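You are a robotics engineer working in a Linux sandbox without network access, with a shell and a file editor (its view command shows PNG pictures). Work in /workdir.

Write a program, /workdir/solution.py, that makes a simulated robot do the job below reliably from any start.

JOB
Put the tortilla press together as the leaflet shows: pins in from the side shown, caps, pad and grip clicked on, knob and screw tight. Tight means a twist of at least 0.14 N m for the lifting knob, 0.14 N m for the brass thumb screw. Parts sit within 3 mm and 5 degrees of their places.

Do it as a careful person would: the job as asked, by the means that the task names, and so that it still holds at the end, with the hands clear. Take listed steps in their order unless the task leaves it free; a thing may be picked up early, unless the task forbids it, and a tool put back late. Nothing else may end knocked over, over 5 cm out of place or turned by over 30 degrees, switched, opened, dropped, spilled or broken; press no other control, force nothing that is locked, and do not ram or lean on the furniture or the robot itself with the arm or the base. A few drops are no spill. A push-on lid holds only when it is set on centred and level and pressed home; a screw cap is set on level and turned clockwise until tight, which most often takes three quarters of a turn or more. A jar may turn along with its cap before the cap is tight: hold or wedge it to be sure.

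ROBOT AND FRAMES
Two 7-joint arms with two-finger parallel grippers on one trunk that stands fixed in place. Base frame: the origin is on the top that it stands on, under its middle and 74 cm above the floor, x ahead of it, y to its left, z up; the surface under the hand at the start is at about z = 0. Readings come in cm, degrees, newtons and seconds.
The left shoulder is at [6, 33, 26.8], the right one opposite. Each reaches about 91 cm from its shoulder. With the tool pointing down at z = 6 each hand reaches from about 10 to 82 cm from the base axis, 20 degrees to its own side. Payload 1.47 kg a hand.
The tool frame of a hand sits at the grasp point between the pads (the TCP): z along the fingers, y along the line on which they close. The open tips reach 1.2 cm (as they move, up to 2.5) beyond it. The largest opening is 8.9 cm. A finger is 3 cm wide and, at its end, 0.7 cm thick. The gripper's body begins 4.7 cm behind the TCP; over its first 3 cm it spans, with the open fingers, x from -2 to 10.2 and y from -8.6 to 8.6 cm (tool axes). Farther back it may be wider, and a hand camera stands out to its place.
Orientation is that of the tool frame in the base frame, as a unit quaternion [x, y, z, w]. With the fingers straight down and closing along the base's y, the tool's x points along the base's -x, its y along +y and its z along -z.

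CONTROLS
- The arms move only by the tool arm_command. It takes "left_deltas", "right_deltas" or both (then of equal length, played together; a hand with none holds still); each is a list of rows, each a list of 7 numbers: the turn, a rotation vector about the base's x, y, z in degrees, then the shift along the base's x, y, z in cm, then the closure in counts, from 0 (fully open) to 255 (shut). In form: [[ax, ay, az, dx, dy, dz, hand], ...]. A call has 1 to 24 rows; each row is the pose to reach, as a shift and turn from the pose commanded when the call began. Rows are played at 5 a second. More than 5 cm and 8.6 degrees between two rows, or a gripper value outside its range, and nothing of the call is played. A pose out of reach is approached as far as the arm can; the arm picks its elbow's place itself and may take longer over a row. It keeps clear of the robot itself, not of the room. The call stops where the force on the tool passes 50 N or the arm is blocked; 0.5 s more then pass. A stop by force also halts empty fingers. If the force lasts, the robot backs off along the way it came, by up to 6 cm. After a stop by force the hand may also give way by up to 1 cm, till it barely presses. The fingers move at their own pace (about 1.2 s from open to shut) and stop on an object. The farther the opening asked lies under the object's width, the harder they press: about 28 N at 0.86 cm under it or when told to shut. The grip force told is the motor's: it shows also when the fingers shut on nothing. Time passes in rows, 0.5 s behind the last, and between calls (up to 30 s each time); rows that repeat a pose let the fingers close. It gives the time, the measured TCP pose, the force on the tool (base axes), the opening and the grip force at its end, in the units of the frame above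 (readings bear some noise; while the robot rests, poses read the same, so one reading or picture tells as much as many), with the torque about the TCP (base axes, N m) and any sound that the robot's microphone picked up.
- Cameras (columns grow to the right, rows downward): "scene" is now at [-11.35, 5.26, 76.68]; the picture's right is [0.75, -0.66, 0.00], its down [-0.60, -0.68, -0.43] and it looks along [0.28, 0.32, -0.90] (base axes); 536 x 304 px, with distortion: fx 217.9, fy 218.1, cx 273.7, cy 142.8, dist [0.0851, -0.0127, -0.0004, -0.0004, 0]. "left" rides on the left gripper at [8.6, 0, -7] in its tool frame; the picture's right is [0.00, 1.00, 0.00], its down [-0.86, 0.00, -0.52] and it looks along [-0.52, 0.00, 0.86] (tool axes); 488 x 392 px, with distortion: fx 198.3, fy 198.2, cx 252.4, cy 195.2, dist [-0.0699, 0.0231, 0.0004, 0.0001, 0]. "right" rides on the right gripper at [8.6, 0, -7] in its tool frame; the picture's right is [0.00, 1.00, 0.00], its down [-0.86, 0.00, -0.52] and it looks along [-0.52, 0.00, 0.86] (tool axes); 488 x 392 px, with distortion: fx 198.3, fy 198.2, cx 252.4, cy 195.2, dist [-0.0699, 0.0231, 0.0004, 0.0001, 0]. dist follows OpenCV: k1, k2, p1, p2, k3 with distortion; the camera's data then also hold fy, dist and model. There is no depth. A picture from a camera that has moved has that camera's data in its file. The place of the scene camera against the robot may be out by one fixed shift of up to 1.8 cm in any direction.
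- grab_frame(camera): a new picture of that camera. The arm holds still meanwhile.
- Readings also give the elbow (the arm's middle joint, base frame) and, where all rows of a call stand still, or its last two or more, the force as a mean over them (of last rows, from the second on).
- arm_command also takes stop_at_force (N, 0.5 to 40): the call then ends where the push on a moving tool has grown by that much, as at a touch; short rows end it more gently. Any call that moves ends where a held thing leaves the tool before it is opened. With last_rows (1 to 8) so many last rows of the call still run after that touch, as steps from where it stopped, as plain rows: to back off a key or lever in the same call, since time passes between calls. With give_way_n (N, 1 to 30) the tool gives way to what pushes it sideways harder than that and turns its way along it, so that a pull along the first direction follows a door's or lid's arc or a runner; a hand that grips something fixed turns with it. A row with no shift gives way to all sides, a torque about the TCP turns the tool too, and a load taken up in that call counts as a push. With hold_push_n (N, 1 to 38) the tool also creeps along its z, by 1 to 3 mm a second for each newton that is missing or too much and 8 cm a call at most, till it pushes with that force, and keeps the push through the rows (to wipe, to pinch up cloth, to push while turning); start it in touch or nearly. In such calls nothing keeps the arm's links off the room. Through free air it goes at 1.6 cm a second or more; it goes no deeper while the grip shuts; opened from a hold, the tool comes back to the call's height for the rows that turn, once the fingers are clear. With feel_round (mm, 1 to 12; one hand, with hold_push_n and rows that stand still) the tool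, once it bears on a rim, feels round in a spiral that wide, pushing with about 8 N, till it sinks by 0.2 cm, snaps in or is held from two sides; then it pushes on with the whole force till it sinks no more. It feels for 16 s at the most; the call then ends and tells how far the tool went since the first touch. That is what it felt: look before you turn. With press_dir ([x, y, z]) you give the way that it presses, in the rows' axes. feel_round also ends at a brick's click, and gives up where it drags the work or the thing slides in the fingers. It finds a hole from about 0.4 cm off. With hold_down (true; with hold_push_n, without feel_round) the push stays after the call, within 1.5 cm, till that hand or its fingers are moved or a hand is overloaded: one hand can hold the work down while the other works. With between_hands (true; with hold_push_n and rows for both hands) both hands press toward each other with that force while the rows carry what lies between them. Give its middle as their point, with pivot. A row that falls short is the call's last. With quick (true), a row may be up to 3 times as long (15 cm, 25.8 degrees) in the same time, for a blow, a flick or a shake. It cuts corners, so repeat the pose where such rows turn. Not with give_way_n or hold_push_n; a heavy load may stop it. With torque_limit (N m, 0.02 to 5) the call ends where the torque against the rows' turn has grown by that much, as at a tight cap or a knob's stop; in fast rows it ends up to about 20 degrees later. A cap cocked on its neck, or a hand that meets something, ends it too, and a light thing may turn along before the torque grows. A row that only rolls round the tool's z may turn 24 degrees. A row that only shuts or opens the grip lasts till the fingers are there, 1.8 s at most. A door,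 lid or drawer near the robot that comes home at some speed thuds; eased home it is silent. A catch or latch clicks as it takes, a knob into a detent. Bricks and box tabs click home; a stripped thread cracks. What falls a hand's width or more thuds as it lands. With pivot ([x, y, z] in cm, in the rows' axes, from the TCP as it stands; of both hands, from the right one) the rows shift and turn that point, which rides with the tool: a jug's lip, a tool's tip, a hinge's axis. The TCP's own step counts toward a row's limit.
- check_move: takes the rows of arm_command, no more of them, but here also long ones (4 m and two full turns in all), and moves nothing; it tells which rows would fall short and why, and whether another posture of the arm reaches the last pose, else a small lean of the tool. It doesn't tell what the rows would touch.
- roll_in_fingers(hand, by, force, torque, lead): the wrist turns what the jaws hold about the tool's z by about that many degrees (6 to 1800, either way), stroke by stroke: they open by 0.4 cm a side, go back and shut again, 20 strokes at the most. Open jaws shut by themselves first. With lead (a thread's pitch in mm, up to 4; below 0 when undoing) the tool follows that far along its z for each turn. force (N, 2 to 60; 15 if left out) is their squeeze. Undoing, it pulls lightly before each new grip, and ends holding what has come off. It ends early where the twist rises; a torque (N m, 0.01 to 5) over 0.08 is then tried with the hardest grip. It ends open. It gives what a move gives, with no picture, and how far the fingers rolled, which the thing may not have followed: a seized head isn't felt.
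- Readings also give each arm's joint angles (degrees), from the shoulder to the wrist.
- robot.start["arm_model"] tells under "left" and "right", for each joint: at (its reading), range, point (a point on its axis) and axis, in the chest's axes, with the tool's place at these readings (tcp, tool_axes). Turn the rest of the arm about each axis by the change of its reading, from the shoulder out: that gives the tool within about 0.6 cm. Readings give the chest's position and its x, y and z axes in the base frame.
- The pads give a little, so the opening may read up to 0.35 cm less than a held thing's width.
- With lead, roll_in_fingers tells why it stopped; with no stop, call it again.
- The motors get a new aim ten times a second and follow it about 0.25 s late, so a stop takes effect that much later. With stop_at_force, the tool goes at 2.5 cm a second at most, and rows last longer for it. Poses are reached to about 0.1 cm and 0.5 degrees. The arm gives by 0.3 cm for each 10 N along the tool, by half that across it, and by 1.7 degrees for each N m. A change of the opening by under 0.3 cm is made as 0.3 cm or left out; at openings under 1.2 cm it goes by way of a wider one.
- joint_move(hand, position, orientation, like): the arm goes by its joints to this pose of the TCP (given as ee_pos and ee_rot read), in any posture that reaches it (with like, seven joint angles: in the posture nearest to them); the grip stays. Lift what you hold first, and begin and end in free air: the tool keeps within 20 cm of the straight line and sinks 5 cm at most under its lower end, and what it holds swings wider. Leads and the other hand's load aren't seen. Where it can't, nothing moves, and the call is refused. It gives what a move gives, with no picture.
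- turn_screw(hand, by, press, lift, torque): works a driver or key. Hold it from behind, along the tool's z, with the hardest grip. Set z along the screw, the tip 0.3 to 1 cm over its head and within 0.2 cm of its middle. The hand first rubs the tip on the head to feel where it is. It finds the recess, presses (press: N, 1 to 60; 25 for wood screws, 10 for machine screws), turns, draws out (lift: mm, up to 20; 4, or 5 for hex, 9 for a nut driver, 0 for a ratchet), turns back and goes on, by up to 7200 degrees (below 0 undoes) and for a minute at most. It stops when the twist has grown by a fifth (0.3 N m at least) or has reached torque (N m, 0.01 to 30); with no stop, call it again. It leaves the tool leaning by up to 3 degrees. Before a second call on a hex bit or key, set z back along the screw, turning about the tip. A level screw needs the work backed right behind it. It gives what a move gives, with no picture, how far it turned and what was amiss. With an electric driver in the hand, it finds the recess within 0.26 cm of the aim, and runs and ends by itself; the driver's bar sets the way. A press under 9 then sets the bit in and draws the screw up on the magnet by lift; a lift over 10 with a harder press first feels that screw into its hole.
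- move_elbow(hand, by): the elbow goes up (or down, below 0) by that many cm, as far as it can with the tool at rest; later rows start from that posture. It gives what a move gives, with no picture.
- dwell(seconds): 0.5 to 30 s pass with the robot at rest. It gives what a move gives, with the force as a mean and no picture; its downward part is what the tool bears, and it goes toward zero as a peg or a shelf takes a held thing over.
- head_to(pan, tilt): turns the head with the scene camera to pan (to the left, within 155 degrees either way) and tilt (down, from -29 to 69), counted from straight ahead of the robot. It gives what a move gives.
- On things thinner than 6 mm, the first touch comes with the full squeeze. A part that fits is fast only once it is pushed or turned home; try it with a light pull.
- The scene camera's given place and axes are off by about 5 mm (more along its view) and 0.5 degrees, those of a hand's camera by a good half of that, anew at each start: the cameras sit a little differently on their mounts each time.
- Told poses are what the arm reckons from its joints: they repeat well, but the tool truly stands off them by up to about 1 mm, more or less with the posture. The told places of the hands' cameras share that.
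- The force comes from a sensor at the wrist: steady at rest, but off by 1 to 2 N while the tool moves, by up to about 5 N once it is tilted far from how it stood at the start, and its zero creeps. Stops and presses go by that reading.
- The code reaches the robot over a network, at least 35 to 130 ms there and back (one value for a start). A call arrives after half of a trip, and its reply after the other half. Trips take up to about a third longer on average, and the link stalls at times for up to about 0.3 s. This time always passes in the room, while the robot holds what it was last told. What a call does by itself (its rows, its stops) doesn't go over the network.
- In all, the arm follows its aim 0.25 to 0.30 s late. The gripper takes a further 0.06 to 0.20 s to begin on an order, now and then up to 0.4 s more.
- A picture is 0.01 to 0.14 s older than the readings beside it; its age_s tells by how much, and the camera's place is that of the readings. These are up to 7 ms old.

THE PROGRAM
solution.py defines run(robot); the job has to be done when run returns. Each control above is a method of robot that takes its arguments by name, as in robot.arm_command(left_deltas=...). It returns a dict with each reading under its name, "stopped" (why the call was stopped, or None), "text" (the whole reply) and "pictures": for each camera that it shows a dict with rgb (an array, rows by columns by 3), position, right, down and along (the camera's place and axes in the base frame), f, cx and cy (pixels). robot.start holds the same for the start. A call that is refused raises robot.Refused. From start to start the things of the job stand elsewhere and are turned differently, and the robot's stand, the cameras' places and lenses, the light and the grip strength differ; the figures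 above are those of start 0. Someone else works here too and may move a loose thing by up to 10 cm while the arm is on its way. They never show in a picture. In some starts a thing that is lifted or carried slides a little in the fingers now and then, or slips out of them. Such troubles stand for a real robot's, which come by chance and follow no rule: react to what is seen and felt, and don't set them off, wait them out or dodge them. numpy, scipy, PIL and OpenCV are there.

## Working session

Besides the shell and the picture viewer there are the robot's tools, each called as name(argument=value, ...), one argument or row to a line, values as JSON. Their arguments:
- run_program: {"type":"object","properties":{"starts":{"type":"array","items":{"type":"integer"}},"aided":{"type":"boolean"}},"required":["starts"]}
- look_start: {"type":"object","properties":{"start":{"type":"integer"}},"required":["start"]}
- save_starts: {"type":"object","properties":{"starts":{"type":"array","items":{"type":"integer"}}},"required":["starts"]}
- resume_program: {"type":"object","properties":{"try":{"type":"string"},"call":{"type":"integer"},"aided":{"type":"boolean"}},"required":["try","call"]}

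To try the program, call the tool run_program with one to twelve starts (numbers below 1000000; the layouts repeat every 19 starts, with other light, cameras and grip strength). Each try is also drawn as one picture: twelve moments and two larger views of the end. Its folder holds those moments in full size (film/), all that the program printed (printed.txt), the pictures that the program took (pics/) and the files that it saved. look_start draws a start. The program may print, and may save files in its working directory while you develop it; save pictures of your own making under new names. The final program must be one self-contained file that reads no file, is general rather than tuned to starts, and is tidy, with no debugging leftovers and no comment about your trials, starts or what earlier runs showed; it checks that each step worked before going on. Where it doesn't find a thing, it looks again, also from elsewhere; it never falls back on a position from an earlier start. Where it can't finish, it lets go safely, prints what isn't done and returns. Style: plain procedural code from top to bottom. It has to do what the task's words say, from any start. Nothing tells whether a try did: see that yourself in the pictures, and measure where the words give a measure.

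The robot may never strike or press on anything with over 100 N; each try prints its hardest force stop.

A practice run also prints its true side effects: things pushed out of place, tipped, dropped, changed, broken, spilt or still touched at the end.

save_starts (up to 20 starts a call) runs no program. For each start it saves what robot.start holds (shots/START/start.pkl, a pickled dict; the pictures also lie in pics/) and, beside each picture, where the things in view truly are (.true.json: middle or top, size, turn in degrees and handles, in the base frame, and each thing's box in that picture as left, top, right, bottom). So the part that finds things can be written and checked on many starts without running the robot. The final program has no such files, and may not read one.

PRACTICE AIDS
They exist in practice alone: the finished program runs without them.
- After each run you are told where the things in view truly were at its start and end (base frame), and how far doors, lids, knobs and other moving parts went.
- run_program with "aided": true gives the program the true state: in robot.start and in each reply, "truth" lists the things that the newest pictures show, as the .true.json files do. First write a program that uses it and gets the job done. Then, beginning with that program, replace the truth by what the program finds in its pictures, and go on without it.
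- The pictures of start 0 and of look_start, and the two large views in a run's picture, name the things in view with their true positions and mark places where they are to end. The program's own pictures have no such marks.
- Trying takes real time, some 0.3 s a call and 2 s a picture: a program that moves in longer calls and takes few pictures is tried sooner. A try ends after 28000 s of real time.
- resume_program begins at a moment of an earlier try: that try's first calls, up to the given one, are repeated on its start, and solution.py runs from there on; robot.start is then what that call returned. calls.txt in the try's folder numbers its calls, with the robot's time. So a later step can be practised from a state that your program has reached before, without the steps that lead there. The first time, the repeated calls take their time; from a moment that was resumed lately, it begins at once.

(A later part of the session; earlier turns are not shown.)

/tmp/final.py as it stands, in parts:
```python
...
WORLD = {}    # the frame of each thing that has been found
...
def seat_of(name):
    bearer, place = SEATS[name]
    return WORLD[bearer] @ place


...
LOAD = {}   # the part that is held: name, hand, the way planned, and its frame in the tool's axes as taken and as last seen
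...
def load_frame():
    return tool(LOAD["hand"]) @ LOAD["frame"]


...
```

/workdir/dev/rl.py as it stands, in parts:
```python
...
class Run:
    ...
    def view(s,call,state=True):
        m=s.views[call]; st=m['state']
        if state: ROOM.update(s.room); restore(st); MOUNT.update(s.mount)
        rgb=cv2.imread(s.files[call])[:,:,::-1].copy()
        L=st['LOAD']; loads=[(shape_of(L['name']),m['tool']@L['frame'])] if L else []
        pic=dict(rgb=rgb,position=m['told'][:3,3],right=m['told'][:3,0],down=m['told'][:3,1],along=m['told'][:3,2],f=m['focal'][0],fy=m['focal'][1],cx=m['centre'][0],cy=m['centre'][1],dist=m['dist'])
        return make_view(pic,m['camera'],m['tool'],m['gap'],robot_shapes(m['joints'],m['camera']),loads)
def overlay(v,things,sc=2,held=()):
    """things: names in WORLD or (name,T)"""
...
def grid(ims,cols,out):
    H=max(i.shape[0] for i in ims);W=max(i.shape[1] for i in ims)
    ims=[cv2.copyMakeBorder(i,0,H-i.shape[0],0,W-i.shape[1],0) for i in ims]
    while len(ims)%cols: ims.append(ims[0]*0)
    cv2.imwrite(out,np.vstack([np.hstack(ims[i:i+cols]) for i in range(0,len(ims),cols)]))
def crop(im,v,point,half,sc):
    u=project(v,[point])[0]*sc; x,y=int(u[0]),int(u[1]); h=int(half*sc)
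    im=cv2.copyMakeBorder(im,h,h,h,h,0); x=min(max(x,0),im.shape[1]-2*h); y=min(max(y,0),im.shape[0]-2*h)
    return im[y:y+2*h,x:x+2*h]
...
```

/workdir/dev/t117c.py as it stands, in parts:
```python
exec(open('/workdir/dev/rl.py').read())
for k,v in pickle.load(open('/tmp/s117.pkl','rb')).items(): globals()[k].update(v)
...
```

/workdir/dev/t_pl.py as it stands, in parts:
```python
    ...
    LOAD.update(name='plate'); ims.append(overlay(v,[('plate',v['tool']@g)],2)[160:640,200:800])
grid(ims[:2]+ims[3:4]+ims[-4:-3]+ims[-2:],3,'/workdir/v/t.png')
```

run_program(
  starts=[117,116,118,119,120,121,122,123,124,125,126,127],
  aided=true,
)

```text
start 117: the program ran to its end; ended at 414 s after 223 calls; force stops 0; side effects: none; picture: runs/057_start117/film.png
truly, at the start (base frame, cm): press base middle [31.9, 35.1, 2.4], turned -92.0 degrees; press liner middle [36.9, 62.3, 1.2], turned -12.0 degrees; top plate middle [8.8, 59.1, 1.6], turned 179.0 degrees; press lever middle [35.2, 21.0, 3.3], turned -93.0 degrees; hinge pin middle [24.6, 12.1, 2.1], turned 177.0 degrees; hinge pin middle [29.6, 11.9, 2.1], turned 177.0 degrees; pin cap middle [24.4, 5.0, 1.6], turned 177.0 degrees; pin cap middle [29.4, 4.8, 1.6], turned 177.0 degrees; lever pad middle [13.6, 4.2, 0.7], turned -77.0 degrees; lifting knob middle [48.3, 28.8, 1.5], turned 11.0 degrees; brass thumb screw middle [16.2, 12.5, 1.3], turned 133.0 degrees; lever grip middle [41.8, 14.0, 1.9], turned -93.0 degrees; parts board middle [36.1, 13.4, 2.6], turned -93.0 degrees; sausage slice middle [35.5, -2.7, 1.5], turned -90.0 degrees; sausage slice middle [42.0, -2.7, 1.5], turned -82.0 degrees; sausage slice middle [29.0, -2.7, 1.5], turned -98.0 degrees
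truly, at the end (base frame, cm): press base middle [31.9, 35.1, 2.4], turned -92.0 degrees; press liner middle [31.8, 33.7, 3.4], turned -92.0 degrees; top plate middle [33.3, 35.1, 4.0], turned -92.0 degrees; press lever middle [35.2, 21.0, 3.3], turned -93.0 degrees; hinge pin middle [24.6, 12.1, 2.1], turned 177.0 degrees; hinge pin middle [41.5, 35.2, 3.5], turned 178.0 degrees; pin cap middle [24.4, 5.0, 1.6], turned 177.0 degrees; pin cap middle [41.4, 31.0, 3.5], turned 178.0 degrees; lever pad middle [13.6, 4.2, 0.7], turned -77.0 degrees; lifting knob middle [48.3, 28.8, 1.5], turned 11.0 degrees; brass thumb screw middle [16.2, 12.5, 1.3], turned 133.0 degrees; lever grip middle [41.9, 14.0, 1.9], turned -93.0 degrees; press leaflet middle [63.4, 37.5, 13.3], turned -90.0 degrees; parts board middle [36.1, 13.4, 2.6], turned -93.0 degrees; rubber pad middle [16.8, 55.7, 0.1], turned -101.0 degrees; skewer leaflet middle [63.4, -27.0, 13.3], turned -90.0 degrees
[31 81] liner: the liner has slipped out of the fingers
[44 101] liner: the liner is not where it was
[132 236] INJECT 0
[132 236] back cap: injected: belief reversed
[165 302] back cap: the back cap is held the wrong way round
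[223 414] cpu 60
[223 414] back cap home

start 116: the program ran to its end; ended at 513 s after 273 calls; force stops 0; side effects: none; picture: runs/057_start116/film.png
truly, at the start (base frame, cm): press base middle [27.3, 28.8, 2.4], turned 102.0 degrees; press liner middle [39.7, 51.9, 1.2], turned -97.0 degrees; top plate middle [15.4, 52.4, 1.6], turned 141.0 degrees; press lever middle [36.3, 12.0, 3.3], turned -89.0 degrees; hinge pin middle [26.2, 2.6, 2.1], turned -179.0 degrees; hinge pin middle [31.2, 2.6, 2.1], turned -179.0 degrees; pin cap middle [26.4, -4.5, 1.6], turned -179.0 degrees; pin cap middle [31.4, -4.4, 1.6], turned -179.0 degrees; lever pad middle [52.4, -10.4, 0.7], turned 86.0 degrees; lifting knob middle [19.1, 8.4, 1.5], turned 16.0 degrees; brass thumb screw middle [45.0, 28.5, 1.3], turned -1.0 degrees; lever grip middle [43.3, 5.5, 1.9], turned -89.0 degrees; parts board middle [37.6, 4.6, 2.6], turned -89.0 degrees; sausage slice middle [42.0, -12.7, 1.5], turned -82.0 degrees; sausage slice middle [35.5, -12.7, 1.5], turned -90.0 degrees; cheese cube middle [42.0, -18.7, 1.7], turned -82.0 degrees
truly, at the end (base frame, cm): press base middle [35.5, 36.3, 2.4], turned 118.0 degrees; press liner middle [34.7, 37.5, 3.4], turned 118.0 degrees; top plate middle [34.2, 35.7, 4.0], turned 117.0 degrees; press lever middle [36.3, 12.1, 3.3], turned -89.0 degrees; hinge pin middle [26.2, 2.6, 2.1], turned -179.0 degrees; hinge pin middle [27.2, 31.5, 3.5], turned 28.0 degrees; pin cap middle [26.4, -4.5, 1.6], turned -179.0 degrees; pin cap middle [25.3, 35.3, 3.5], turned 28.0 degrees; lifting knob middle [19.1, 8.4, 1.5], turned 16.0 degrees; brass thumb screw middle [45.0, 28.5, 1.3], turned -1.0 degrees; lever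 grip middle [43.3, 5.5, 1.9], turned -89.0 degrees; rubber pad middle [21.9, 47.9, 0.1], turned -80.0 degrees; parts board middle [37.7, 4.6, 2.6], turned -89.0 degrees; press leaflet middle [63.4, 27.5, 13.3], turned -90.0 degrees
[147 291] INJECT 2
[148 294] back cap: the back cap injected: dropped over the hinge
[211 400] back cap: the back cap is held the wrong way round
[273 513] cpu 63
[273 513] back cap home

start 118: the program ran to its end; ended at 409 s after 225 calls; force stops 0; side effects: none; picture: runs/057_start118/film.png
truly, at the start (base frame, cm): press base middle [37.0, 27.6, 2.4], turned 74.0 degrees; press liner middle [45.0, 50.4, 1.2], turned 90.0 degrees; top plate middle [23.3, 52.1, 1.6], turned 134.0 degrees; press lever middle [31.7, 11.8, 3.3], turned -92.0 degrees; hinge pin middle [21.2, 2.9, 2.1], turned 178.0 degrees; hinge pin middle [26.2, 2.7, 2.1], turned 178.0 degrees; pin cap middle [21.0, -4.2, 1.6], turned 178.0 degrees; pin cap middle [26.0, -4.4, 1.6], turned 178.0 degrees; lever pad middle [36.4, -4.2, 1.5], turned -50.0 degrees; lifting knob middle [12.1, 0.8, 1.5], turned -12.0 degrees; brass thumb screw middle [51.4, -8.2, 1.3], turned -174.0 degrees; lever grip middle [38.4, 4.9, 1.9], turned -92.0 degrees; rubber pad middle [25.1, 48.8, 0.1], turned -87.0 degrees; sausage slice middle [42.0, -12.7, 1.5], turned -82.0 degrees; parts board middle [32.7, 4.3, 2.6], turned -92.0 degrees; sausage slice middle [35.5, -12.7, 1.5], turned -90.0 degrees
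truly, at the end (base frame, cm): press base middle [38.6, 27.4, 2.4], turned 80.0 degrees; press liner middle [38.8, 28.9, 3.4], turned 80.0 degrees; top plate middle [37.1, 27.7, 4.0], turned 80.0 degrees; press lever middle [31.7, 11.8, 3.3], turned -92.0 degrees; hinge pin middle [21.2, 2.9, 2.1], turned 178.0 degrees; hinge pin middle [29.0, 28.6, 3.5], turned -10.0 degrees; pin cap middle [21.1, -4.2, 1.6], turned 178.0 degrees; pin cap middle [29.7, 32.8, 3.5], turned -10.0 degrees; lever pad middle [36.4, -4.1, 1.5], turned -50.0 degrees; lifting knob middle [12.1, 0.8, 1.5], turned -12.0 degrees; brass thumb screw middle [51.4, -8.2, 1.3], turned -174.0 degrees; lever grip middle [38.5, 4.9, 1.9], turned -92.0 degrees; rubber pad middle [25.1, 48.8, 0.1], turned -87.0 degrees; parts board middle [32.7, 4.3, 2.6], turned -92.0 degrees; press leaflet middle [63.2, 26.2, 13.3], turned -90.0 degrees; skewer leaflet middle [63.4, -37.0, 13.3], turned -90.0 degrees
[139 254] INJECT 2
[140 257] back cap: the back cap injected: dropped over the hinge
[169 300] back cap: the back cap is held the wrong way round
[225 409] cpu 55
[225 409] back cap home

start 119: the program ran to its end; ended at 369 s after 202 calls; force stops 0; side effects: none; picture: runs/057_start119/film.png
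truly, at the start (base frame, cm): press base middle [35.5, 47.5, 2.4], turned 180.0 degrees; press liner middle [43.0, 73.4, 1.2], turned -90.0 degrees; top plate middle [10.6, 63.7, 1.6], turned -65.0 degrees; press lever middle [34.6, 30.5, 3.3], turned -87.0 degrees; hinge pin middle [24.9, 20.6, 2.1], turned -177.0 degrees; hinge pin middle [29.9, 20.8, 2.1], turned -177.0 degrees; pin cap middle [25.4, 13.5, 1.6], turned -177.0 degrees; pin cap middle [30.4, 13.8, 1.6], turned -177.0 degrees; lever pad middle [22.7, 44.9, 0.7], turned 10.0 degrees; lifting knob middle [35.8, 18.8, 2.3], turned 94.0 degrees; brass thumb screw middle [52.0, 16.9, 1.3], turned -136.0 degrees; lever grip middle [41.9, 24.2, 1.9], turned -87.0 degrees; cheese cube middle [42.0, 1.3, 1.7], turned -82.0 degrees; sausage slice middle [42.0, 7.3, 1.5], turned -82.0 degrees; press leaflet middle [62.5, 52.4, 13.3], turned -90.0 degrees; skewer leaflet middle [63.4, -17.0, 13.3], turned -90.0 degrees
truly, at the end (base frame, cm): press base middle [35.5, 47.5, 2.4], turned 180.0 degrees; press liner middle [33.9, 47.4, 3.4], turned -180.0 degrees; top plate middle [35.5, 46.0, 4.0], turned -180.0 degrees; press lever middle [34.6, 30.5, 3.3], turned -87.0 degrees; hinge pin middle [25.0, 20.6, 2.1], turned -177.0 degrees; hinge pin middle [35.9, 37.9, 3.5], turned 90.0 degrees; pin cap middle [25.4, 13.5, 1.6], turned -177.0 degrees; pin cap middle [31.6, 37.9, 3.5], turned 90.0 degrees; lever pad middle [22.7, 44.9, 0.7], turned 10.0 degrees; lifting knob middle [35.8, 18.8, 2.3], turned 94.0 degrees; brass thumb screw middle [52.0, 16.9, 1.3], turned -136.0 degrees; lever grip middle [41.9, 24.2, 1.9], turned -87.0 degrees; parts board middle [36.3, 23.0, 2.6], turned -87.0 degrees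; rubber pad middle [14.8, 56.1, 0.1], turned -108.0 degrees; press leaflet middle [62.5, 52.4, 13.3], turned -90.0 degrees; sausage slice middle [35.5, 7.3, 1.5], turned -90.0 degrees
[113 205] INJECT 0
[113 205] back cap: injected: belief reversed
[143 260] back cap: the back cap is held the wrong way round
[202 369] cpu 50
[202 369] back cap home

start 120: the program ran to its end; ended at 412 s after 239 calls; force stops 0; side effects: none; picture: runs/057_start120/film.png
truly, at the start (base frame, cm): press base middle [34.6, 30.3, 2.4], turned -93.0 degrees; press liner middle [41.2, 53.5, 1.2], turned 20.0 degrees; top plate middle [13.1, 52.6, 1.6], turned -100.0 degrees; press lever middle [35.3, 11.7, 3.3], turned -88.0 degrees; hinge pin middle [25.4, 2.0, 2.1], turned -178.0 degrees; hinge pin middle [30.4, 2.2, 2.1], turned -178.0 degrees; pin cap middle [25.7, -5.1, 1.6], turned -178.0 degrees; pin cap middle [30.7, -4.9, 1.6], turned -178.0 degrees; lever pad middle [49.3, 18.1, 0.7], turned 160.0 degrees; lifting knob middle [13.1, 10.5, 1.5], turned -124.0 degrees; brass thumb screw middle [34.8, 3.8, 2.1], turned -4.0 degrees; lever grip middle [42.5, 5.2, 1.9], turned -88.0 degrees; parts board middle [36.8, 4.2, 2.6], turned -88.0 degrees; sausage slice middle [42.0, -12.7, 1.5], turned -82.0 degrees; press leaflet middle [63.0, 26.6, 13.3], turned -90.0 degrees; sausage slice middle [35.5, -12.7, 1.5], turned -90.0 degrees
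truly, at the end (base frame, cm): press base middle [34.6, 30.2, 2.4], turned -94.0 degrees; press liner middle [34.5, 28.8, 3.4], turned -94.0 degrees; top plate middle [36.1, 30.2, 4.0], turned -95.0 degrees; press lever middle [35.3, 11.7, 3.3], turned -88.0 degrees; hinge pin middle [25.4, 2.0, 2.1], turned -178.0 degrees; hinge pin middle [44.2, 30.0, 3.5], turned 176.0 degrees; pin cap middle [25.7, -5.1, 1.6], turned -178.0 degrees; pin cap middle [43.9, 25.8, 3.5], turned 176.0 degrees; lever pad middle [49.3, 18.1, 0.7], turned 160.0 degrees; lifting knob middle [13.1, 10.5, 1.5], turned -124.0 degrees; brass thumb screw middle [34.8, 3.7, 2.1], turned -4.0 degrees; lever grip middle [42.5, 5.2, 1.9], turned -88.0 degrees; press leaflet middle [63.0, 26.6, 13.3], turned -90.0 degrees; parts board middle [36.8, 4.2, 2.6], turned -88.0 degrees; rubber pad middle [21.3, 50.0, 0.1], turned -86.0 degrees; sausage slice middle [42.0, -12.7, 1.5], turned -82.0 degrees
[105 190] INJECT 1
[110 198] back cap: the back cap injected: left beside the base
[146 251] back cap: the back cap is not on its seat
[183 308] back cap: the back cap is held the wrong way round
[239 412] cpu 57
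[239 412] back cap home

start 121: the program ran to its end; ended at 678 s after 374 calls; force stops 0; side effects: none; picture: runs/057_start121/film.png
truly, at the start (base frame, cm): press base middle [35.6, 35.3, 2.4], turned 87.0 degrees; press liner middle [30.6, 64.1, 1.3], turned -176.0 degrees; top plate middle [11.0, 57.2, 1.6], turned -92.0 degrees; press lever middle [32.7, 21.5, 3.3], turned -90.0 degrees; hinge pin middle [22.6, 12.2, 2.1], turned -180.0 degrees; hinge pin middle [27.6, 12.2, 2.1], turned -180.0 degrees; pin cap middle [22.6, 5.1, 1.6], turned 180.0 degrees; pin cap middle [27.6, 5.1, 1.6], turned 180.0 degrees; lever pad middle [54.0, 7.8, 0.7], turned 16.0 degrees; lifting knob middle [7.6, 12.0, 1.5], turned 177.0 degrees; brass thumb screw middle [17.0, 22.4, 1.3], turned -125.0 degrees; lever grip middle [39.7, 14.9, 1.9], turned -90.0 degrees; sausage slice middle [42.0, -2.7, 1.5], turned -82.0 degrees; cheese cube middle [42.0, -8.7, 1.7], turned -82.0 degrees; sausage slice middle [35.5, -2.7, 1.5], turned -90.0 degrees; cheese cube middle [35.5, -8.7, 1.7], turned -90.0 degrees
truly, at the end (base frame, cm): press base middle [37.2, 38.5, 2.4], turned 85.0 degrees; press liner middle [37.4, 39.8, 3.4], turned 85.0 degrees; top plate middle [35.7, 38.5, 4.0], turned 85.0 degrees; press lever middle [32.8, 21.5, 3.3], turned -90.0 degrees; hinge pin middle [22.6, 12.2, 2.1], turned -180.0 degrees; hinge pin middle [27.6, 38.8, 3.5], turned -5.0 degrees; pin cap middle [22.7, 5.1, 1.6], turned 180.0 degrees; pin cap middle [27.9, 43.0, 3.5], turned -5.0 degrees; lever pad middle [54.0, 7.8, 0.7], turned 16.0 degrees; lifting knob middle [7.6, 12.0, 1.5], turned 177.0 degrees; brass thumb screw middle [17.0, 22.4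, 1.3], turned -125.0 degrees; lever grip middle [39.8, 14.9, 1.9], turned -90.0 degrees; rubber pad middle [17.3, 58.8, 0.1], turned -87.0 degrees; parts board middle [34.1, 14.0, 2.6], turned -90.0 degrees; press leaflet middle [61.4, 40.8, 13.3], turned -88.0 degrees; skewer leaflet middle [63.4, -27.0, 13.3], turned -90.0 degrees
[140 246] INJECT 1
[145 254] back cap: the back cap injected: left beside the base
[174 301] back cap: the back cap has turned in the fingers
[244 440] back cap: the back cap is not on its seat
[344 626] back cap: the back cap has not clicked
[374 678] cpu 90
[374 678] back cap home

start 122: the program ran to its end; ended at 485 s after 270 calls; force stops 0; side effects: none; picture: runs/057_start122/film.png
truly, at the start (base frame, cm): press base middle [22.6, 17.1, 2.4], turned -108.0 degrees; press liner middle [44.6, 38.5, 1.2], turned -92.0 degrees; top plate middle [23.5, 40.9, 1.6], turned -66.0 degrees; press lever middle [32.7, 1.5, 3.3], turned -90.0 degrees; hinge pin middle [22.6, -7.8, 2.1], turned -180.0 degrees; hinge pin middle [27.6, -7.8, 2.1], turned -180.0 degrees; pin cap middle [22.6, -14.9, 1.6], turned 180.0 degrees; pin cap middle [27.6, -14.9, 1.6], turned 180.0 degrees; lever pad middle [41.2, 10.2, 0.7], turned -128.0 degrees; lifting knob middle [11.1, -0.4, 1.5], turned -50.0 degrees; brass thumb screw middle [17.3, -19.0, 1.3], turned 159.0 degrees; lever grip middle [39.7, -5.1, 1.9], turned -90.0 degrees; parts board middle [34.0, -6.0, 2.6], turned -90.0 degrees; sausage slice middle [42.0, -22.7, 1.5], turned -82.0 degrees; sausage slice middle [35.5, -22.7, 1.5], turned -90.0 degrees; sausage slice middle [29.0, -22.7, 1.5], turned -98.0 degrees
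truly, at the end (base frame, cm): press base middle [32.0, 21.6, 2.4], turned -104.0 degrees; press liner middle [31.7, 20.1, 3.4], turned -104.0 degrees; top plate middle [33.4, 21.3, 4.0], turned -104.0 degrees; press lever middle [32.7, 1.5, 3.3], turned -90.0 degrees; hinge pin middle [22.6, -7.8, 2.1], turned -180.0 degrees; hinge pin middle [41.4, 19.7, 3.5], turned 166.0 degrees; pin cap middle [22.7, -14.9, 1.6], turned -180.0 degrees; pin cap middle [40.4, 15.5, 3.5], turned -14.0 degrees; lever pad middle [41.2, 10.2, 0.7], turned -128.0 degrees; lifting knob middle [11.1, -0.4, 1.5], turned -50.0 degrees; brass thumb screw middle [17.3, -19.0, 1.3], turned 159.0 degrees; lever grip middle [39.7, -5.1, 1.9], turned -90.0 degrees; press leaflet middle [63.2, 20.2, 13.3], turned -90.0 degrees; parts board middle [34.0, -6.0, 2.6], turned -90.0 degrees; rubber pad middle [26.0, 42.9, 0.1], turned -68.0 degrees; sausage slice middle [42.0, -22.7, 1.5], turned -82.0 degrees
[128 233] INJECT 0
[128 233] back cap: injected: belief reversed
[189 337] back cap: the back cap is held the wrong way round
[270 485] cpu 70
[270 485] back cap home

start 123: the program ran to its end; ended at 361 s after 202 calls; force stops 0; side effects: none; picture: runs/057_start123/film.png
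truly, at the start (base frame, cm): press base middle [33.0, 10.8, 2.4], turned -94.0 degrees; press liner middle [41.5, 30.1, 1.2], turned -88.0 degrees; top plate middle [22.0, 32.3, 1.6], turned 8.0 degrees; press lever middle [32.7, -8.5, 3.3], turned -90.0 degrees; hinge pin middle [22.6, -17.8, 2.1], turned -180.0 degrees; hinge pin middle [27.6, -17.8, 2.1], turned -180.0 degrees; pin cap middle [22.6, -24.9, 1.6], turned 180.0 degrees; pin cap middle [27.6, -24.9, 1.6], turned 180.0 degrees; lever pad middle [40.1, -25.9, 1.5], turned -162.0 degrees; lifting knob middle [7.7, 6.2, 1.5], turned -138.0 degrees; brass thumb screw middle [37.5, -3.0, 1.3], turned 48.0 degrees; lever grip middle [39.7, -15.2, 1.9], turned -90.0 degrees; parts board middle [34.0, -16.0, 2.6], turned -90.0 degrees; sausage slice middle [35.5, -32.7, 1.5], turned -90.0 degrees; sausage slice middle [29.0, -32.7, 1.5], turned -98.0 degrees; sausage slice middle [42.0, -32.7, 1.5], turned -82.0 degrees
truly, at the end (base frame, cm): press base middle [33.0, 10.8, 2.4], turned -94.0 degrees; press liner middle [32.9, 9.3, 3.4], turned -94.0 degrees; top plate middle [34.5, 10.6, 4.0], turned -94.0 degrees; press lever middle [32.8, -8.5, 3.3], turned -90.0 degrees; hinge pin middle [22.6, -17.9, 2.1], turned -180.0 degrees; hinge pin middle [42.6, 10.5, 3.5], turned 176.0 degrees; pin cap middle [22.7, -24.9, 1.6], turned 180.0 degrees; pin cap middle [42.3, 6.3, 3.5], turned 175.0 degrees; lever pad middle [40.1, -25.9, 1.5], turned -162.0 degrees; lifting knob middle [7.7, 6.2, 1.5], turned -138.0 degrees; brass thumb screw middle [37.5, -3.0, 1.3], turned 48.0 degrees; lever grip middle [39.7, -15.2, 1.9], turned -90.0 degrees; press leaflet middle [63.4, 7.5, 13.3], turned -90.0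 degrees; parts board middle [34.0, -16.0, 2.6], turned -90.0 degrees; rubber pad middle [22.2, 30.9, 0.1], turned -82.0 degrees; cheese cube middle [42.0, -38.7, 1.7], turned -82.0 degrees
[116 208] INJECT 0
[116 208] back cap: injected: belief reversed
[148 264] back cap: the back cap is held the wrong way round
[202 361] cpu 49
[202 361] back cap home

start 124: the program ran to its end; ended at 635 s after 346 calls; force stops 0; side effects: none; picture: runs/057_start124/film.png
truly, at the start (base frame, cm): press base middle [26.1, 24.6, 2.4], turned -92.0 degrees; press liner middle [43.1, 49.0, 1.2], turned -89.0 degrees; top plate middle [19.9, 48.9, 1.6], turned -162.0 degrees; press lever middle [32.7, 11.5, 3.3], turned -90.0 degrees; hinge pin middle [22.6, 2.2, 2.1], turned -180.0 degrees; hinge pin middle [27.6, 2.2, 2.1], turned -180.0 degrees; pin cap middle [22.6, -4.9, 1.6], turned 180.0 degrees; pin cap middle [27.6, -4.9, 1.6], turned 180.0 degrees; lever pad middle [17.9, 5.3, 0.7], turned -3.0 degrees; lifting knob middle [43.6, 24.9, 1.5], turned -126.0 degrees; brass thumb screw middle [51.4, -3.1, 1.3], turned 124.0 degrees; lever grip middle [39.7, 4.8, 1.9], turned -90.0 degrees; parts board middle [34.0, 4.0, 2.6], turned -90.0 degrees; sausage slice middle [35.5, -12.7, 1.5], turned -90.0 degrees; sausage slice middle [42.0, -12.7, 1.5], turned -82.0 degrees; sausage slice middle [29.0, -12.7, 1.5], turned -98.0 degrees
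truly, at the end (base frame, cm): press base middle [34.1, 36.3, 2.4], turned -77.0 degrees; press liner middle [34.3, 34.9, 3.4], turned -77.0 degrees; top plate middle [35.5, 36.7, 4.0], turned -77.0 degrees; press lever middle [32.8, 11.5, 3.3], turned -90.0 degrees; hinge pin middle [22.6, 2.1, 2.1], turned -180.0 degrees; hinge pin middle [43.3, 38.9, 3.5], turned -167.0 degrees; pin cap middle [22.7, -4.9, 1.6], turned -180.0 degrees; pin cap middle [44.3, 34.7, 3.5], turned -167.0 degrees; lever pad middle [17.9, 5.3, 0.7], turned -3.0 degrees; lifting knob middle [43.6, 24.9, 1.5], turned -126.0 degrees; brass thumb screw middle [51.4, -3.1, 1.3], turned 124.0 degrees; lever grip middle [39.7, 4.9, 1.9], turned -90.0 degrees; press leaflet middle [62.4, 26.5, 13.3], turned -90.0 degrees; rubber pad middle [25.7, 54.1, 0.1], turned -63.0 degrees; skewer leaflet middle [63.4, -37.0, 13.3], turned -90.0 degrees; parts board middle [34.0, 4.0, 2.6], turned -90.0 degrees
[22 67] liner: the base is not where it was
[133 240] INJECT 1
[138 248] back cap: the back cap injected: left beside the base
[164 290] back cap: the back cap has turned in the fingers
[230 418] back cap: the back cap is not on its seat
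[267 474] back cap: the back cap is held the wrong way round
[346 635] cpu 116
[346 635] back cap home

start 125: the program ran to its end; ended at 798 s after 426 calls; force stops 0; side effects: none; picture: runs/057_start125/film.png
truly, at the start (base frame, cm): press base middle [25.5, 18.3, 2.4], turned -102.0 degrees; press liner middle [41.3, 41.6, 1.2], turned -66.0 degrees; top plate middle [20.8, 39.9, 1.6], turned 2.0 degrees; press lever middle [35.0, 2.5, 3.3], turned -85.0 degrees; hinge pin middle [25.7, -7.8, 2.1], turned -175.0 degrees; hinge pin middle [30.7, -7.3, 2.1], turned -175.0 degrees; pin cap middle [26.5, -14.8, 1.6], turned -175.0 degrees; pin cap middle [31.4, -14.3, 1.6], turned -175.0 degrees; lever pad middle [50.1, -3.9, 1.5], turned -179.0 degrees; lifting knob middle [20.2, -24.9, 1.5], turned 137.0 degrees; brass thumb screw middle [43.1, -17.4, 1.2], turned 11.0 degrees; lever grip middle [42.6, -3.5, 1.9], turned -85.0 degrees; sausage slice middle [35.5, -22.7, 1.5], turned -90.0 degrees; sausage slice middle [42.0, -22.7, 1.5], turned -82.0 degrees; parts board middle [37.0, -4.9, 2.6], turned -85.0 degrees; sausage slice middle [29.0, -22.7, 1.5], turned -98.0 degrees
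truly, at the end (base frame, cm): press base middle [32.7, 18.8, 2.4], turned -102.0 degrees; press liner middle [32.6, 17.3, 3.4], turned -98.0 degrees; top plate middle [34.2, 18.5, 4.0], turned -102.0 degrees; press lever middle [35.0, 2.5, 3.3], turned -85.0 degrees; hinge pin middle [25.8, -7.8, 2.1], turned -175.0 degrees; hinge pin middle [42.2, 17.3, 3.5], turned 168.0 degrees; pin cap middle [41.3, 13.1, 3.5], turned -12.0 degrees; lever pad middle [50.1, -3.9, 1.5], turned -179.0 degrees; lifting knob middle [20.2, -24.9, 1.5], turned 137.0 degrees; brass thumb screw middle [43.1, -17.4, 1.2], turned 11.0 degrees; lever grip middle [42.6, -3.5, 1.9], turned -85.0 degrees; press leaflet middle [63.1, 16.6, 13.3], turned -90.0 degrees; parts board middle [37.0, -4.9, 2.6], turned -85.0 degrees; rubber pad middle [20.2, 36.9, 0.1], turned -94.0 degrees; sausage slice middle [42.0, -22.7, 1.5], turned -82.0 degrees; sausage slice middle [35.5, -22.7, 1.5], turned -90.0 degrees
[124 228] back pin: the back pin does not go home
[141 254] INJECT 1
[146 261] back cap: the back cap injected: left beside the base
[178 310] back cap: the back cap is held the wrong way round
[252 446] back cap: the back cap is not on its seat
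[426 798] cpu 116
[426 798] back cap home

start 126: the program ran to its end; ended at 336 s after 182 calls; force stops 0; side effects: none; picture: runs/057_start126/film.png
truly, at the start (base frame, cm): press base middle [17.2, 59.1, 2.4], turned 169.0 degrees; press liner middle [40.9, 76.2, 1.2], turned -84.0 degrees; top plate middle [18.7, 86.7, 1.6], turned 110.0 degrees; press lever middle [32.7, 41.5, 3.3], turned -90.0 degrees; hinge pin middle [22.6, 32.2, 2.1], turned -180.0 degrees; hinge pin middle [27.6, 32.2, 2.1], turned -180.0 degrees; pin cap middle [22.6, 25.1, 1.6], turned 180.0 degrees; pin cap middle [27.6, 25.1, 1.6], turned 180.0 degrees; lever pad middle [11.9, 42.6, 0.7], turned -22.0 degrees; lifting knob middle [39.5, 53.5, 1.5], turned 118.0 degrees; brass thumb screw middle [21.9, 18.7, 1.3], turned 163.0 degrees; lever grip middle [39.7, 34.8, 1.9], turned -90.0 degrees; skewer leaflet middle [63.4, -7.0, 13.3], turned -90.0 degrees; cheese cube middle [42.0, 11.3, 1.7], turned -82.0 degrees; skewer stand middle [37.5, -7.0, 1.5], turned -90.0 degrees; cheese cube middle [35.5, 11.3, 1.7], turned -90.0 degrees
truly, at the end (base frame, cm): press base middle [18.2, 62.6, 2.4], turned 169.0 degrees; press liner middle [16.7, 63.0, 3.4], turned 169.0 degrees; top plate middle [17.9, 61.2, 4.0], turned 168.0 degrees; press lever middle [32.7, 41.5, 3.3], turned -90.0 degrees; hinge pin middle [22.6, 32.1, 2.1], turned -180.0 degrees; hinge pin middle [16.7, 53.1, 3.5], turned -101.0 degrees; pin cap middle [22.6, 25.1, 1.6], turned 180.0 degrees; pin cap middle [12.5, 54.0, 3.5], turned -101.0 degrees; lever pad middle [11.9, 42.6, 0.7], turned -22.0 degrees; brass thumb screw middle [21.9, 18.7, 1.3], turned 163.0 degrees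; lever grip middle [39.7, 34.8, 1.9], turned -90.0 degrees; parts board middle [34.0, 34.0, 2.6], turned -90.0 degrees; rubber pad middle [23.7, 81.3, 0.1], turned -87.0 degrees; narrow tasting plate middle [39.0, -26.2, 0.4], turned -90.0 degrees; sausage slice middle [29.0, 17.3, 1.5], turned -98.0 degrees; sausage slice middle [35.5, 17.3, 1.5], turned -90.0 degrees
[131 243] INJECT 2
[132 245] back cap: the back cap injected: dropped over the hinge
[182 336] cpu 53
[182 336] back cap home

start 127: the program ran to its end; ended at 548 s after 314 calls; force stops 0; side effects: none; picture: runs/057_start127/film.png
truly, at the start (base frame, cm): press base middle [32.2, 28.7, 2.4], turned -79.0 degrees; press liner middle [41.6, 52.1, 1.2], turned -107.0 degrees; top plate middle [15.6, 51.5, 1.6], turned 91.0 degrees; press lever middle [33.5, 12.3, 3.3], turned -91.0 degrees; hinge pin middle [23.2, 3.1, 2.1], turned 179.0 degrees; hinge pin middle [28.2, 3.0, 2.1], turned 179.0 degrees; pin cap middle [23.2, -4.0, 1.6], turned 179.0 degrees; pin cap middle [28.2, -4.1, 1.6], turned 179.0 degrees; lever pad middle [6.4, -10.7, 0.7], turned -144.0 degrees; lifting knob middle [13.2, 0.0, 1.5], turned -79.0 degrees; brass thumb screw middle [50.5, 7.2, 1.3], turned -146.0 degrees; lever grip middle [40.4, 5.5, 1.9], turned -91.0 degrees; sausage slice middle [42.0, -12.7, 1.5], turned -82.0 degrees; parts board middle [34.6, 4.8, 2.6], turned -91.0 degrees; sausage slice middle [35.5, -12.7, 1.5], turned -90.0 degrees; cheese cube middle [42.0, -18.7, 1.7], turned -82.0 degrees
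truly, at the end (base frame, cm): press base middle [35.7, 30.1, 2.4], turned -78.0 degrees; press liner middle [35.9, 28.7, 3.4], turned -78.0 degrees; top plate middle [37.1, 30.5, 4.0], turned -79.0 degrees; press lever middle [33.5, 12.3, 3.3], turned -91.0 degrees; hinge pin middle [23.2, 3.1, 2.1], turned 179.0 degrees; hinge pin middle [45.0, 32.5, 3.5], turned -168.0 degrees; pin cap middle [23.2, -4.0, 1.6], turned 179.0 degrees; pin cap middle [45.9, 28.3, 3.5], turned 12.0 degrees; lever pad middle [6.4, -10.7, 0.7], turned -144.0 degrees; lifting knob middle [13.2, 0.0, 1.5], turned -79.0 degrees; brass thumb screw middle [50.5, 7.2, 1.3], turned -146.0 degrees; lever grip middle [40.4, 5.6, 1.9], turned -91.0 degrees; press leaflet middle [63.4, 27.5, 13.3], turned -90.0 degrees; parts board middle [34.7, 4.8, 2.6], turned -91.0 degrees; rubber pad middle [22.1, 48.6, 0.1], turned -99.0 degrees; skewer leaflet middle [63.4, -37.0, 13.3], turned -90.0 degrees
[124 219] INJECT 1
[129 226] back cap: the back cap injected: left beside the base
[156 265] back cap: the back cap has turned in the fingers
[223 392] back cap: the back cap is not on its seat
[258 445] back cap: the back cap is held the wrong way round
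[314 548] cpu 82
[314 548] back cap home
```

```bash
cd /workdir && for s in 120 127; do echo "#### $s"; awk '/INJECT/{f=1} f' runs/057_start$s/log.txt | grep -v -E "travelled|look |work_on|^ *[0-9]+ +[0-9.]+ +\. " | cut -c1-250 | head -75; done
```

```text
#### 120
 105  190.5     PRINT INJECT 1
 110  197.7     let go
 110  197.7     LOSE back cap injected: left beside the base marks 2.11
 110  197.7 PRINT back cap: the back cap injected: left beside the base
 110  197.7   find back cap
 117  209.3     search back cap mark 1.23 [43.91 26.77  0.81] x71.0 z[ 0.06 -1.   -0.  ] ERR [-0.04  0.18  0.01] tilt 90/90
 125  222.5   search back cap mark 1.09 [44.03 26.72  0.83] x-39.9 z[ 0.01 -1.    0.  ] ERR [0.03 0.13 0.03] tilt 90/90
 125  222.5   fetch back cap
 125  222.5     way_to_seat left cost 1.7 start-tool [44.04 23.94  2.92] x90.3 z[ 0. -0. -1.] goal-tool [43.86 24.05  5.7 ] x86.7 z[ 0.  0. -1.]
 128  227.0     loose back cap mark 0.89 [44.05 26.63  0.83] x-34.5 z[-0.01 -1.    0.  ] ERR [0.03 0.04 0.03] tilt 90/90
 130  228.4     loose back cap mark 0.89 [44.06 26.63  0.83] x-27.2 z[-0.02 -1.    0.  ] ERR [0.04 0.04 0.03] tilt 90/90
 133  232.6     push left 0.06 lim 6 at [43.96 23.8   2.92]
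 134  234.0     closed on back cap gap 1.56 at [43.96 23.8   2.92] x88.9 z[-0.  0. -1.]
 135  235.5     push left 0.07 lim 10 at [43.96 23.79  4.35]
 135  235.5   deliver back cap
 138  237.8     load share 0.52 n5 moved [-0.01  0.    0.7 ] turned [-0. -0.  0.] ERR [-0.    0.25  0.1 ] tilt 90/34 TAKEN ERR [-0.01  0.25  0.8 ] tilt 90/34 s0 0.30
 138  237.8     refit base True share 0.73 col 0.87 [34.59 30.32  0.  ] x-94.2 z[0. 0. 1.] ERR [-0.01  0.12  0.24] yaw -0.2
 139  240.2     push left 0.07 lim 6 at [43.65 22.08  6.34]
 140  240.2     refit base True share 0.73 col 0.88 [34.61 30.32  0.  ] x-94.2 z[0. 0. 1.] ERR [0.01 0.12 0.24] yaw -0.2
 141  243.8     push left 0.01 lim 6 at [43.76 23.64  6.39]
 143  246.5     let go
 146  251.4   refit base True share 0.85 col 0.48 [34.52 30.32  0.  ] x-93.8 z[0. 0. 1.] ERR [-0.08  0.12  0.24] yaw 0.2
 146  251.4   refit back cap True share 0.70 col 0.43 [43.8  25.4   3.63] x86.6 z[-0.07 -1.    0.  ] ERR [2.24 0.91 2.83] tilt 90/90
 146  251.4   LOSE back cap is not on its seat marks 0
 146  251.4 PRINT back cap: the back cap is not on its seat
 146  251.4   find back cap
 152  258.6     refit back cap False share 0.49 col -0.03 [43.92 26.65  3.6 ] x0.0 z[-0.06 -1.    0.  ] ERR [2.36 2.16 2.8 ] tilt 90/90
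 152  258.6     search back cap mark 1.87 [42.07 22.96  0.8 ] x85.9 z[-0.55  0.84  0.  ] ERR [0.09 0.1  0.  ] tilt 90/90 cpu 1.2
 155  263.7   refit base True share 0.85 col 0.78 [34.6  30.39  0.  ] x-93.9 z[0. 0. 1.] ERR [0.   0.19 0.24] yaw 0.1
 155  263.7   refit back pin True share 0.98 col 0.68 [44.03 27.19  3.61] x86.0 z[ 0.07  1.   -0.01] ERR [ 0.06  0.03 -0.02] tilt 90/88
 155  263.7   out_of_seat back pin 1.74
 157  267.8   push left 0.07 lim 6 at [44.86 36.18  5.18]
 158  269.2   closed on back pin gap 1.56 at [44.87 36.18  5.19] x-93.7 z[-0.17  0.01 -0.99]
 159  272.0   push left 0.12 lim 6 at [44.81 34.3   5.23]
 161  274.7   let go
 168  283.6   search back cap mark 1.81 [42.04 22.89  0.86] x-11.8 z[-0.53  0.85 -0.  ] ERR [0.07 0.05 0.06] tilt 90/90 cpu 1.2
 168  283.6   fetch back cap
 168  283.6     way_to_seat left cost 1.9 start-tool [42.57 22.04  2.81] x121.8 z[ 0. -0. -1.] goal-tool [43.81 23.93  5.55] x86.4 z[ 0.  0. -1.]
 173  296.6     loose back cap mark 1.49 [41.17 24.34  0.86] x86.7 z[ 0.51 -0.86 -0.  ] ERR [ 0.12 -0.02  0.06] tilt 90/90
 175  298.0     loose back cap mark 1.42 [41.15 24.37  0.86] x117.2 z[ 0.53 -0.85 -0.  ] ERR [0.12 0.01 0.06] tilt 90/90
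 178  302.1     push left 0.04 lim 6 at [42.65 21.98  2.82]
 179  303.5     closed on back cap gap 1.56 at [42.65 21.98  2.83] x122.3 z[-0. -0. -1.]
 180  304.9     push left 0.02 lim 10 at [42.64 21.97  4.31]
 180  304.9   deliver back cap
 183  308.1 PRINT back cap: the back cap is held the wrong way round
 183  308.1   set_down 
 186  317.1     push left 0.03 lim 4 at [41.08 20.99  2.77]
 188  319.7     let go
 188  319.7   find back cap
 195  329.9     search back cap mark 1.93 [43.57 19.65  0.81] x16.2 z[-0.88  0.48 -0.  ] ERR [-0.01  0.08  0.01] tilt 90/90 cpu 1.0
 201  340.8   search back cap mark 2.01 [42.   20.51  0.84] x135.9 z[ 0.87 -0.5  -0.  ] ERR [-0.02  0.07  0.04] tilt 90/90 cpu 1.0
 201  340.8   fetch back cap
 201  340.8     way_to_seat right cost 2.6 start-tool [44.41 19.12  2.94] x150.1 z[-0.  0. -1.] goal-tool [43.45 23.95  5.67] x86.4 z[ 0.17 -0.01 -0.98]
 207  356.6     loose back cap mark 1.93 [41.86 20.31  0.84] x128.2 z[ 0.87 -0.49 -0.  ] ERR [-0.17 -0.13  0.04] tilt 90/90
 209  358.0     loose back cap mark 1.70 [41.88 20.34  0.83] x112.9 z[ 0.86 -0.51 -0.  ] ERR [-0.16 -0.12  0.03] tilt 90/90
 211  361.1     push left 0.04 lim 6 at [44.23 18.92  2.95]
 212  362.5     closed on back cap gap 1.56 at [44.24 18.92  2.95] x149.3 z[-0.   -0.01 -1.  ]
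 213  363.9     push left 0.09 lim 10 at [44.28 18.84  4.42]
 213  363.9   deliver back cap
 216  367.9     load share 0.54 n5 moved [0.02 0.01 0.  ] turned [-0.  -0.   0.1] ERR [-0.12  0.03  0.02] tilt 90/91 TAKEN ERR [-0.13  0.01  0.02] tilt 90/91 s0 0.51
 216  367.9     refit base True share 0.73 col 0.85 [34.54 30.21  0.  ] x-93.9 z[0. 0. 1.] ERR [-0.06  0.01  0.24] yaw 0.1
 217  370.7     push left 0.05 lim 6 at [43.18 22.03  5.7 ]
 218  370.7     refit base True share 0.71 col 0.87 [34.52 30.19  0.  ] x-93.9 z[0. 0. 1.] ERR [-0.08 -0.01  0.24] yaw 0.1 cpu 1.2
 219  375.2     push left 0.10 lim 6 at [43.32 23.76  5.65]
 221  377.9     let go
 225  383.8   refit base True share 0.79 col 0.49 [34.36 30.22  0.  ] x-93.9 z[0. 0. 1.] ERR [-0.24  0.02  0.24] yaw 0.1
 225  383.8   refit back cap True share 0.84 col 0.87 [43.81 26.53  3.54] x-54.8 z[-0.07 -1.   -0.  ] ERR [-0.15  0.04  0.04] tilt 90/91
 225  383.8   out_of_seat back cap 0.01
 225  383.8   refit back pin True share 0.61 col 0.79 [43.65 25.35  3.59] x-98.3 z[0.06 1.   0.  ] ERR [-0.28 -0.11  0.09] tilt 90/90
 225  383.8   out_of_seat back pin 0.05
 227  387.9   push left 0.02 lim 6 at [43.58 28.3   5.34]
 239  412.3 PRINT cpu 57
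 239  412.3 PRINT back cap home
#### 127
 124  219.2     PRINT INJECT 1
 129  226.3     let go
 129  226.3     LOSE back cap injected: left beside the base marks 2.05
 129  226.3 PRINT back cap: the back cap injected: left beside the base
 129  226.3   find back cap
 136  238.0     search back cap mark 1.58 [45.66 28.15  0.79] x110.3 z[ 0.15 -0.99 -0.  ] ERR [-0.01  0.07 -0.01] tilt 90/90
 142  249.0   search back cap mark 1.47 [45.59 28.14  0.79] x91.8 z[ 0.18 -0.98 -0.  ] ERR [-0.05  0.07 -0.01] tilt 90/90
 142  249.0   fetch back cap
 142  249.0     way_to_seat left cost 1.8 start-tool [46.09 25.41  2.89] x100.4 z[-0.  0. -1.] goal-tool [46.07 25.75  5.7 ] x99.8 z[-0.  0. -1.]
 145  253.1     loose back cap mark 1.05 [45.62 28.12  0.79] x90.8 z[ 0.16 -0.99 -0.  ] ERR [-0.04  0.05 -0.01] tilt 90/90
 147  254.4     loose back cap mark 1.00 [45.64 28.13  0.79] x90.3 z[ 0.15 -0.99 -0.  ] ERR [-0.03  0.05 -0.01] tilt 90/90
 149  257.5     push left 0.09 lim 6 at [46.03 25.29  2.88]
 152  260.9     closed on back cap gap 1.56 at [46.04 25.38  2.87] x98.5 z[ 0.  0. -1.]
 153  262.3     push left 0.08 lim 10 at [46.03 25.39  4.45]
 153  262.3   deliver back cap
 156  264.6 PRINT back cap: the back cap has turned in the fingers
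 156  264.6   set_down 
 160  274.0     push left 0.96 lim 4 at [40.68 43.98  3.83]
 162  276.6     let go
 162  276.6   find back cap
 169  286.6     search back cap mark 1.88 [43.33 44.17 -0.01] x0.0 z[ 0. -0.  1.] ERR [-0.07  0.07 -0.02] tilt 0/0
 175  297.2   search back cap mark 1.93 [43.35 44.1  -0.01] x0.0 z[ 0. -0.  1.] ERR [-0.05 -0.   -0.02] tilt 0/0
 175  297.2   fetch back cap
 175  297.2     way_to_seat None
 175  297.2     way_by_table left cost 17.4 start-tool [44.02 44.9   3.35] x50.0 z[-0.32 -0.38 -0.87] goal-tool [40.   49.13  3.27] x90.0 z[ 0.    0.5  -0.87] cpu 15.5
 177  315.7     loose back cap mark 1.82 [43.36 44.06 -0.02] x0.0 z[ 0. -0.  1.] ERR [-0.04 -0.05 -0.03] tilt 0/0
 179  317.0     loose back cap mark 1.65 [43.36 44.03 -0.02] x0.0 z[ 0. -0.  1.] ERR [-0.04 -0.07 -0.03] tilt 0/0
 180  319.1     push left 0.03 lim 6 at [44.01 44.81  3.33]
 181  320.6     closed on back cap gap 1.60 at [44.01 44.81  3.33] x49.8 z[-0.32 -0.38 -0.87]
 182  321.9     push left 0.02 lim 10 at [44.   44.8   4.84]
 182  321.9   set_down 
 186  331.3     push left 0.05 lim 4 at [39.99 49.08  3.21]
 188  333.9     let go
 188  333.9   find back cap
 195  345.0     search back cap mark 1.81 [40.17 51.54  0.78] x90.9 z[ 0.02 -1.   -0.  ] ERR [-0.11  0.15 -0.02] tilt 90/90
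 201  355.6   search back cap mark 1.87 [40.18 51.48  0.79] x93.6 z[ 0.03 -1.   -0.  ] ERR [-0.09  0.09 -0.01] tilt 90/90
 201  355.6   fetch back cap
 201  355.6     way_to_seat left cost 0.9 start-tool [40.26 48.7   2.89] x91.6 z[-0.  0. -1.] goal-tool [46.07 25.75  5.7 ] x99.8 z[-0.  0. -1.]
 203  357.8     loose back cap mark 1.97 [40.22 51.4   0.79] x93.5 z[ 0.02 -1.   -0.  ] ERR [-0.07  0.01 -0.01] tilt 90/90
 205  359.2     loose back cap mark 2.03 [40.23 51.37  0.78] x93.2 z[ 0.02 -1.   -0.  ] ERR [-0.05 -0.02 -0.02] tilt 90/90
 207  362.1     push left 0.02 lim 6 at [40.27 48.59  2.9 ]
 208  363.3     closed on back cap gap 1.60 at [40.27 48.59  2.89] x91.5 z[-0.  0. -1.]
 209  364.9     push left 0.04 lim 10 at [40.3  48.62  4.39]
 209  364.9   deliver back cap
 212  368.3     load share 0.66 n5 moved [-0.03 -0.01  0.  ] turned [ 0. -0. -0.] ERR [-0.03 -0.12 -0.08] tilt 90/90 TAKEN ERR [-0.02 -0.09 -0.08] tilt 90/90 s0 0.66
 212  368.3     refit base True share 0.66 col 0.89 [35.57 30.26  0.  ] x-79.3 z[0. 0. 1.] ERR [-0.13  0.16  0.24] yaw -1.3
 213  371.7     push left 0.08 lim 6 at [46.55 24.72  5.69]
 214  371.7     refit base True share 0.66 col 0.87 [35.57 30.22  0.  ] x-79.2 z[0. 0. 1.] ERR [-0.13  0.12  0.24] yaw -1.2 cpu 1.4
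 216  377.6     push left 0.06 lim 6 at [46.31 26.22  5.66]
 218  380.2     let go
 223  392.0   refit base True share 0.77 col 0.91 [35.6  30.23  0.  ] x-78.8 z[0. 0. 1.] ERR [-0.1   0.13  0.24] yaw -0.8
 223  392.0   refit back cap False share 0.44 col 0.00 [45.77 29.05  3.6 ] x0.0 z[ 0.2  -0.98  0.  ] ERR [-2.04  5.08  2.8 ] tilt 90/90
 223  392.0   LOSE back cap is not on its seat marks 0
 223  392.0 PRINT back cap: the back cap is not on its seat
 223  392.0   find back cap
 230  403.7     refit back cap False share 0.44 col 0.00 [45.77 29.05  3.6 ] x0.0 z[ 0.2  -0.98  0.  ] ERR [-2.04  5.08  2.8 ] tilt 90/90
 230  403.7     search back cap mark 1.89 [48.25 22.31  0.78] x103.8 z[-0.35  0.94  0.  ] ERR [-0.06  0.04 -0.02] tilt 90/90
 233  408.9   refit base True share 0.66 col 0.75 [35.62 30.17  0.  ] x-78.5 z[0. 0. 1.] ERR [-0.08  0.07  0.24] yaw -0.5
 233  408.9   refit back pin True share 0.91 col 0.69 [45.72 28.75  3.6 ] x101.5 z[-0.2   0.98 -0.01] ERR [ 0.02  0.01 -0.07] tilt 91/89
 233  408.9   out_of_seat back pin 0.91
 235  413.2   push left 0.04 lim 6 at [43.87 37.67  5.16]
 236  414.6   closed on back pin gap 1.52 at [43.87 37.67  5.15] x-78.7 z[-0. -0. -1.]
 237  416.8   push left 0.20 lim 6 at [44.08 36.67  5.21]
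 239  419.8   let go
 246  431.1   search back cap mark 2.04 [48.21 22.27  0.8 ] x112.4 z[-0.33  0.94  0.  ] ERR [-0.08  0.01 -0.  ] tilt 90/90 cpu 1.0
 246  431.1   fetch back cap
 246  431.1     way_to_seat left cost 4.2 start-tool [48.54 21.32  2.9 ] x109.2 z[-0.  0. -1.] goal-tool [46.23 26.36  5.7 ] x101.7 z[-0.  0. -1.]
 249  435.9     loose back cap mark 1.61 [47.62 23.88  0.8 ] x111.3 z[ 0.32 -0.95 -0.  ] ERR [-0.1  -0.06 -0.  ] tilt 90/90
 251  437.3     loose back cap mark 1.48 [47.65 23.86  0.79] x111.4 z[ 0.32 -0.95 -0.  ] ERR [-0.07 -0.08 -0.01] tilt 90/90
 253  440.4     push left 0.08 lim 6 at [48.58 21.24  2.95]
 254  441.8     closed on back cap gap 1.56 at [48.57 21.24  2.94] x109.0 z[-0.  0. -1.]
 255  443.1     push left 0.03 lim 10 at [48.55 21.26  4.44]
 255  443.1   deliver back cap
 258  445.4 PRINT back cap: the back cap is held the wrong way round
 258  445.4   set_down 
```

```bash
cd /workdir && cat > dev/t_c.py <<'E'
exec(open('/workdir/dev/rl.py').read())
ims=[]
for r,cs in (('120',(130,138,140,146,183,216)),('127',(147,156,212,214,223,258))):
    R=Run('057_start'+r)
    for c in cs:
        v=R.view(c); th=[(LOAD['name'],load_frame())] if LOAD else ['back cap'] if 'back cap' in WORLD else []
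        im=overlay(v,th,3); im=im[120*3:270*3,200*3:300*3].copy() if LOAD else crop(im,v,seat_of('back cap')[:3,3]-1.5*Z,50,3)
        cv2.putText(im,'%s %d'%(r,c),(5,15),0,.5,(0,255,255)); ims.append(im)
grid(ims,6,'/workdir/v/t.png')
E
python3 dev/t_c.py
```

```text
(no output)
```

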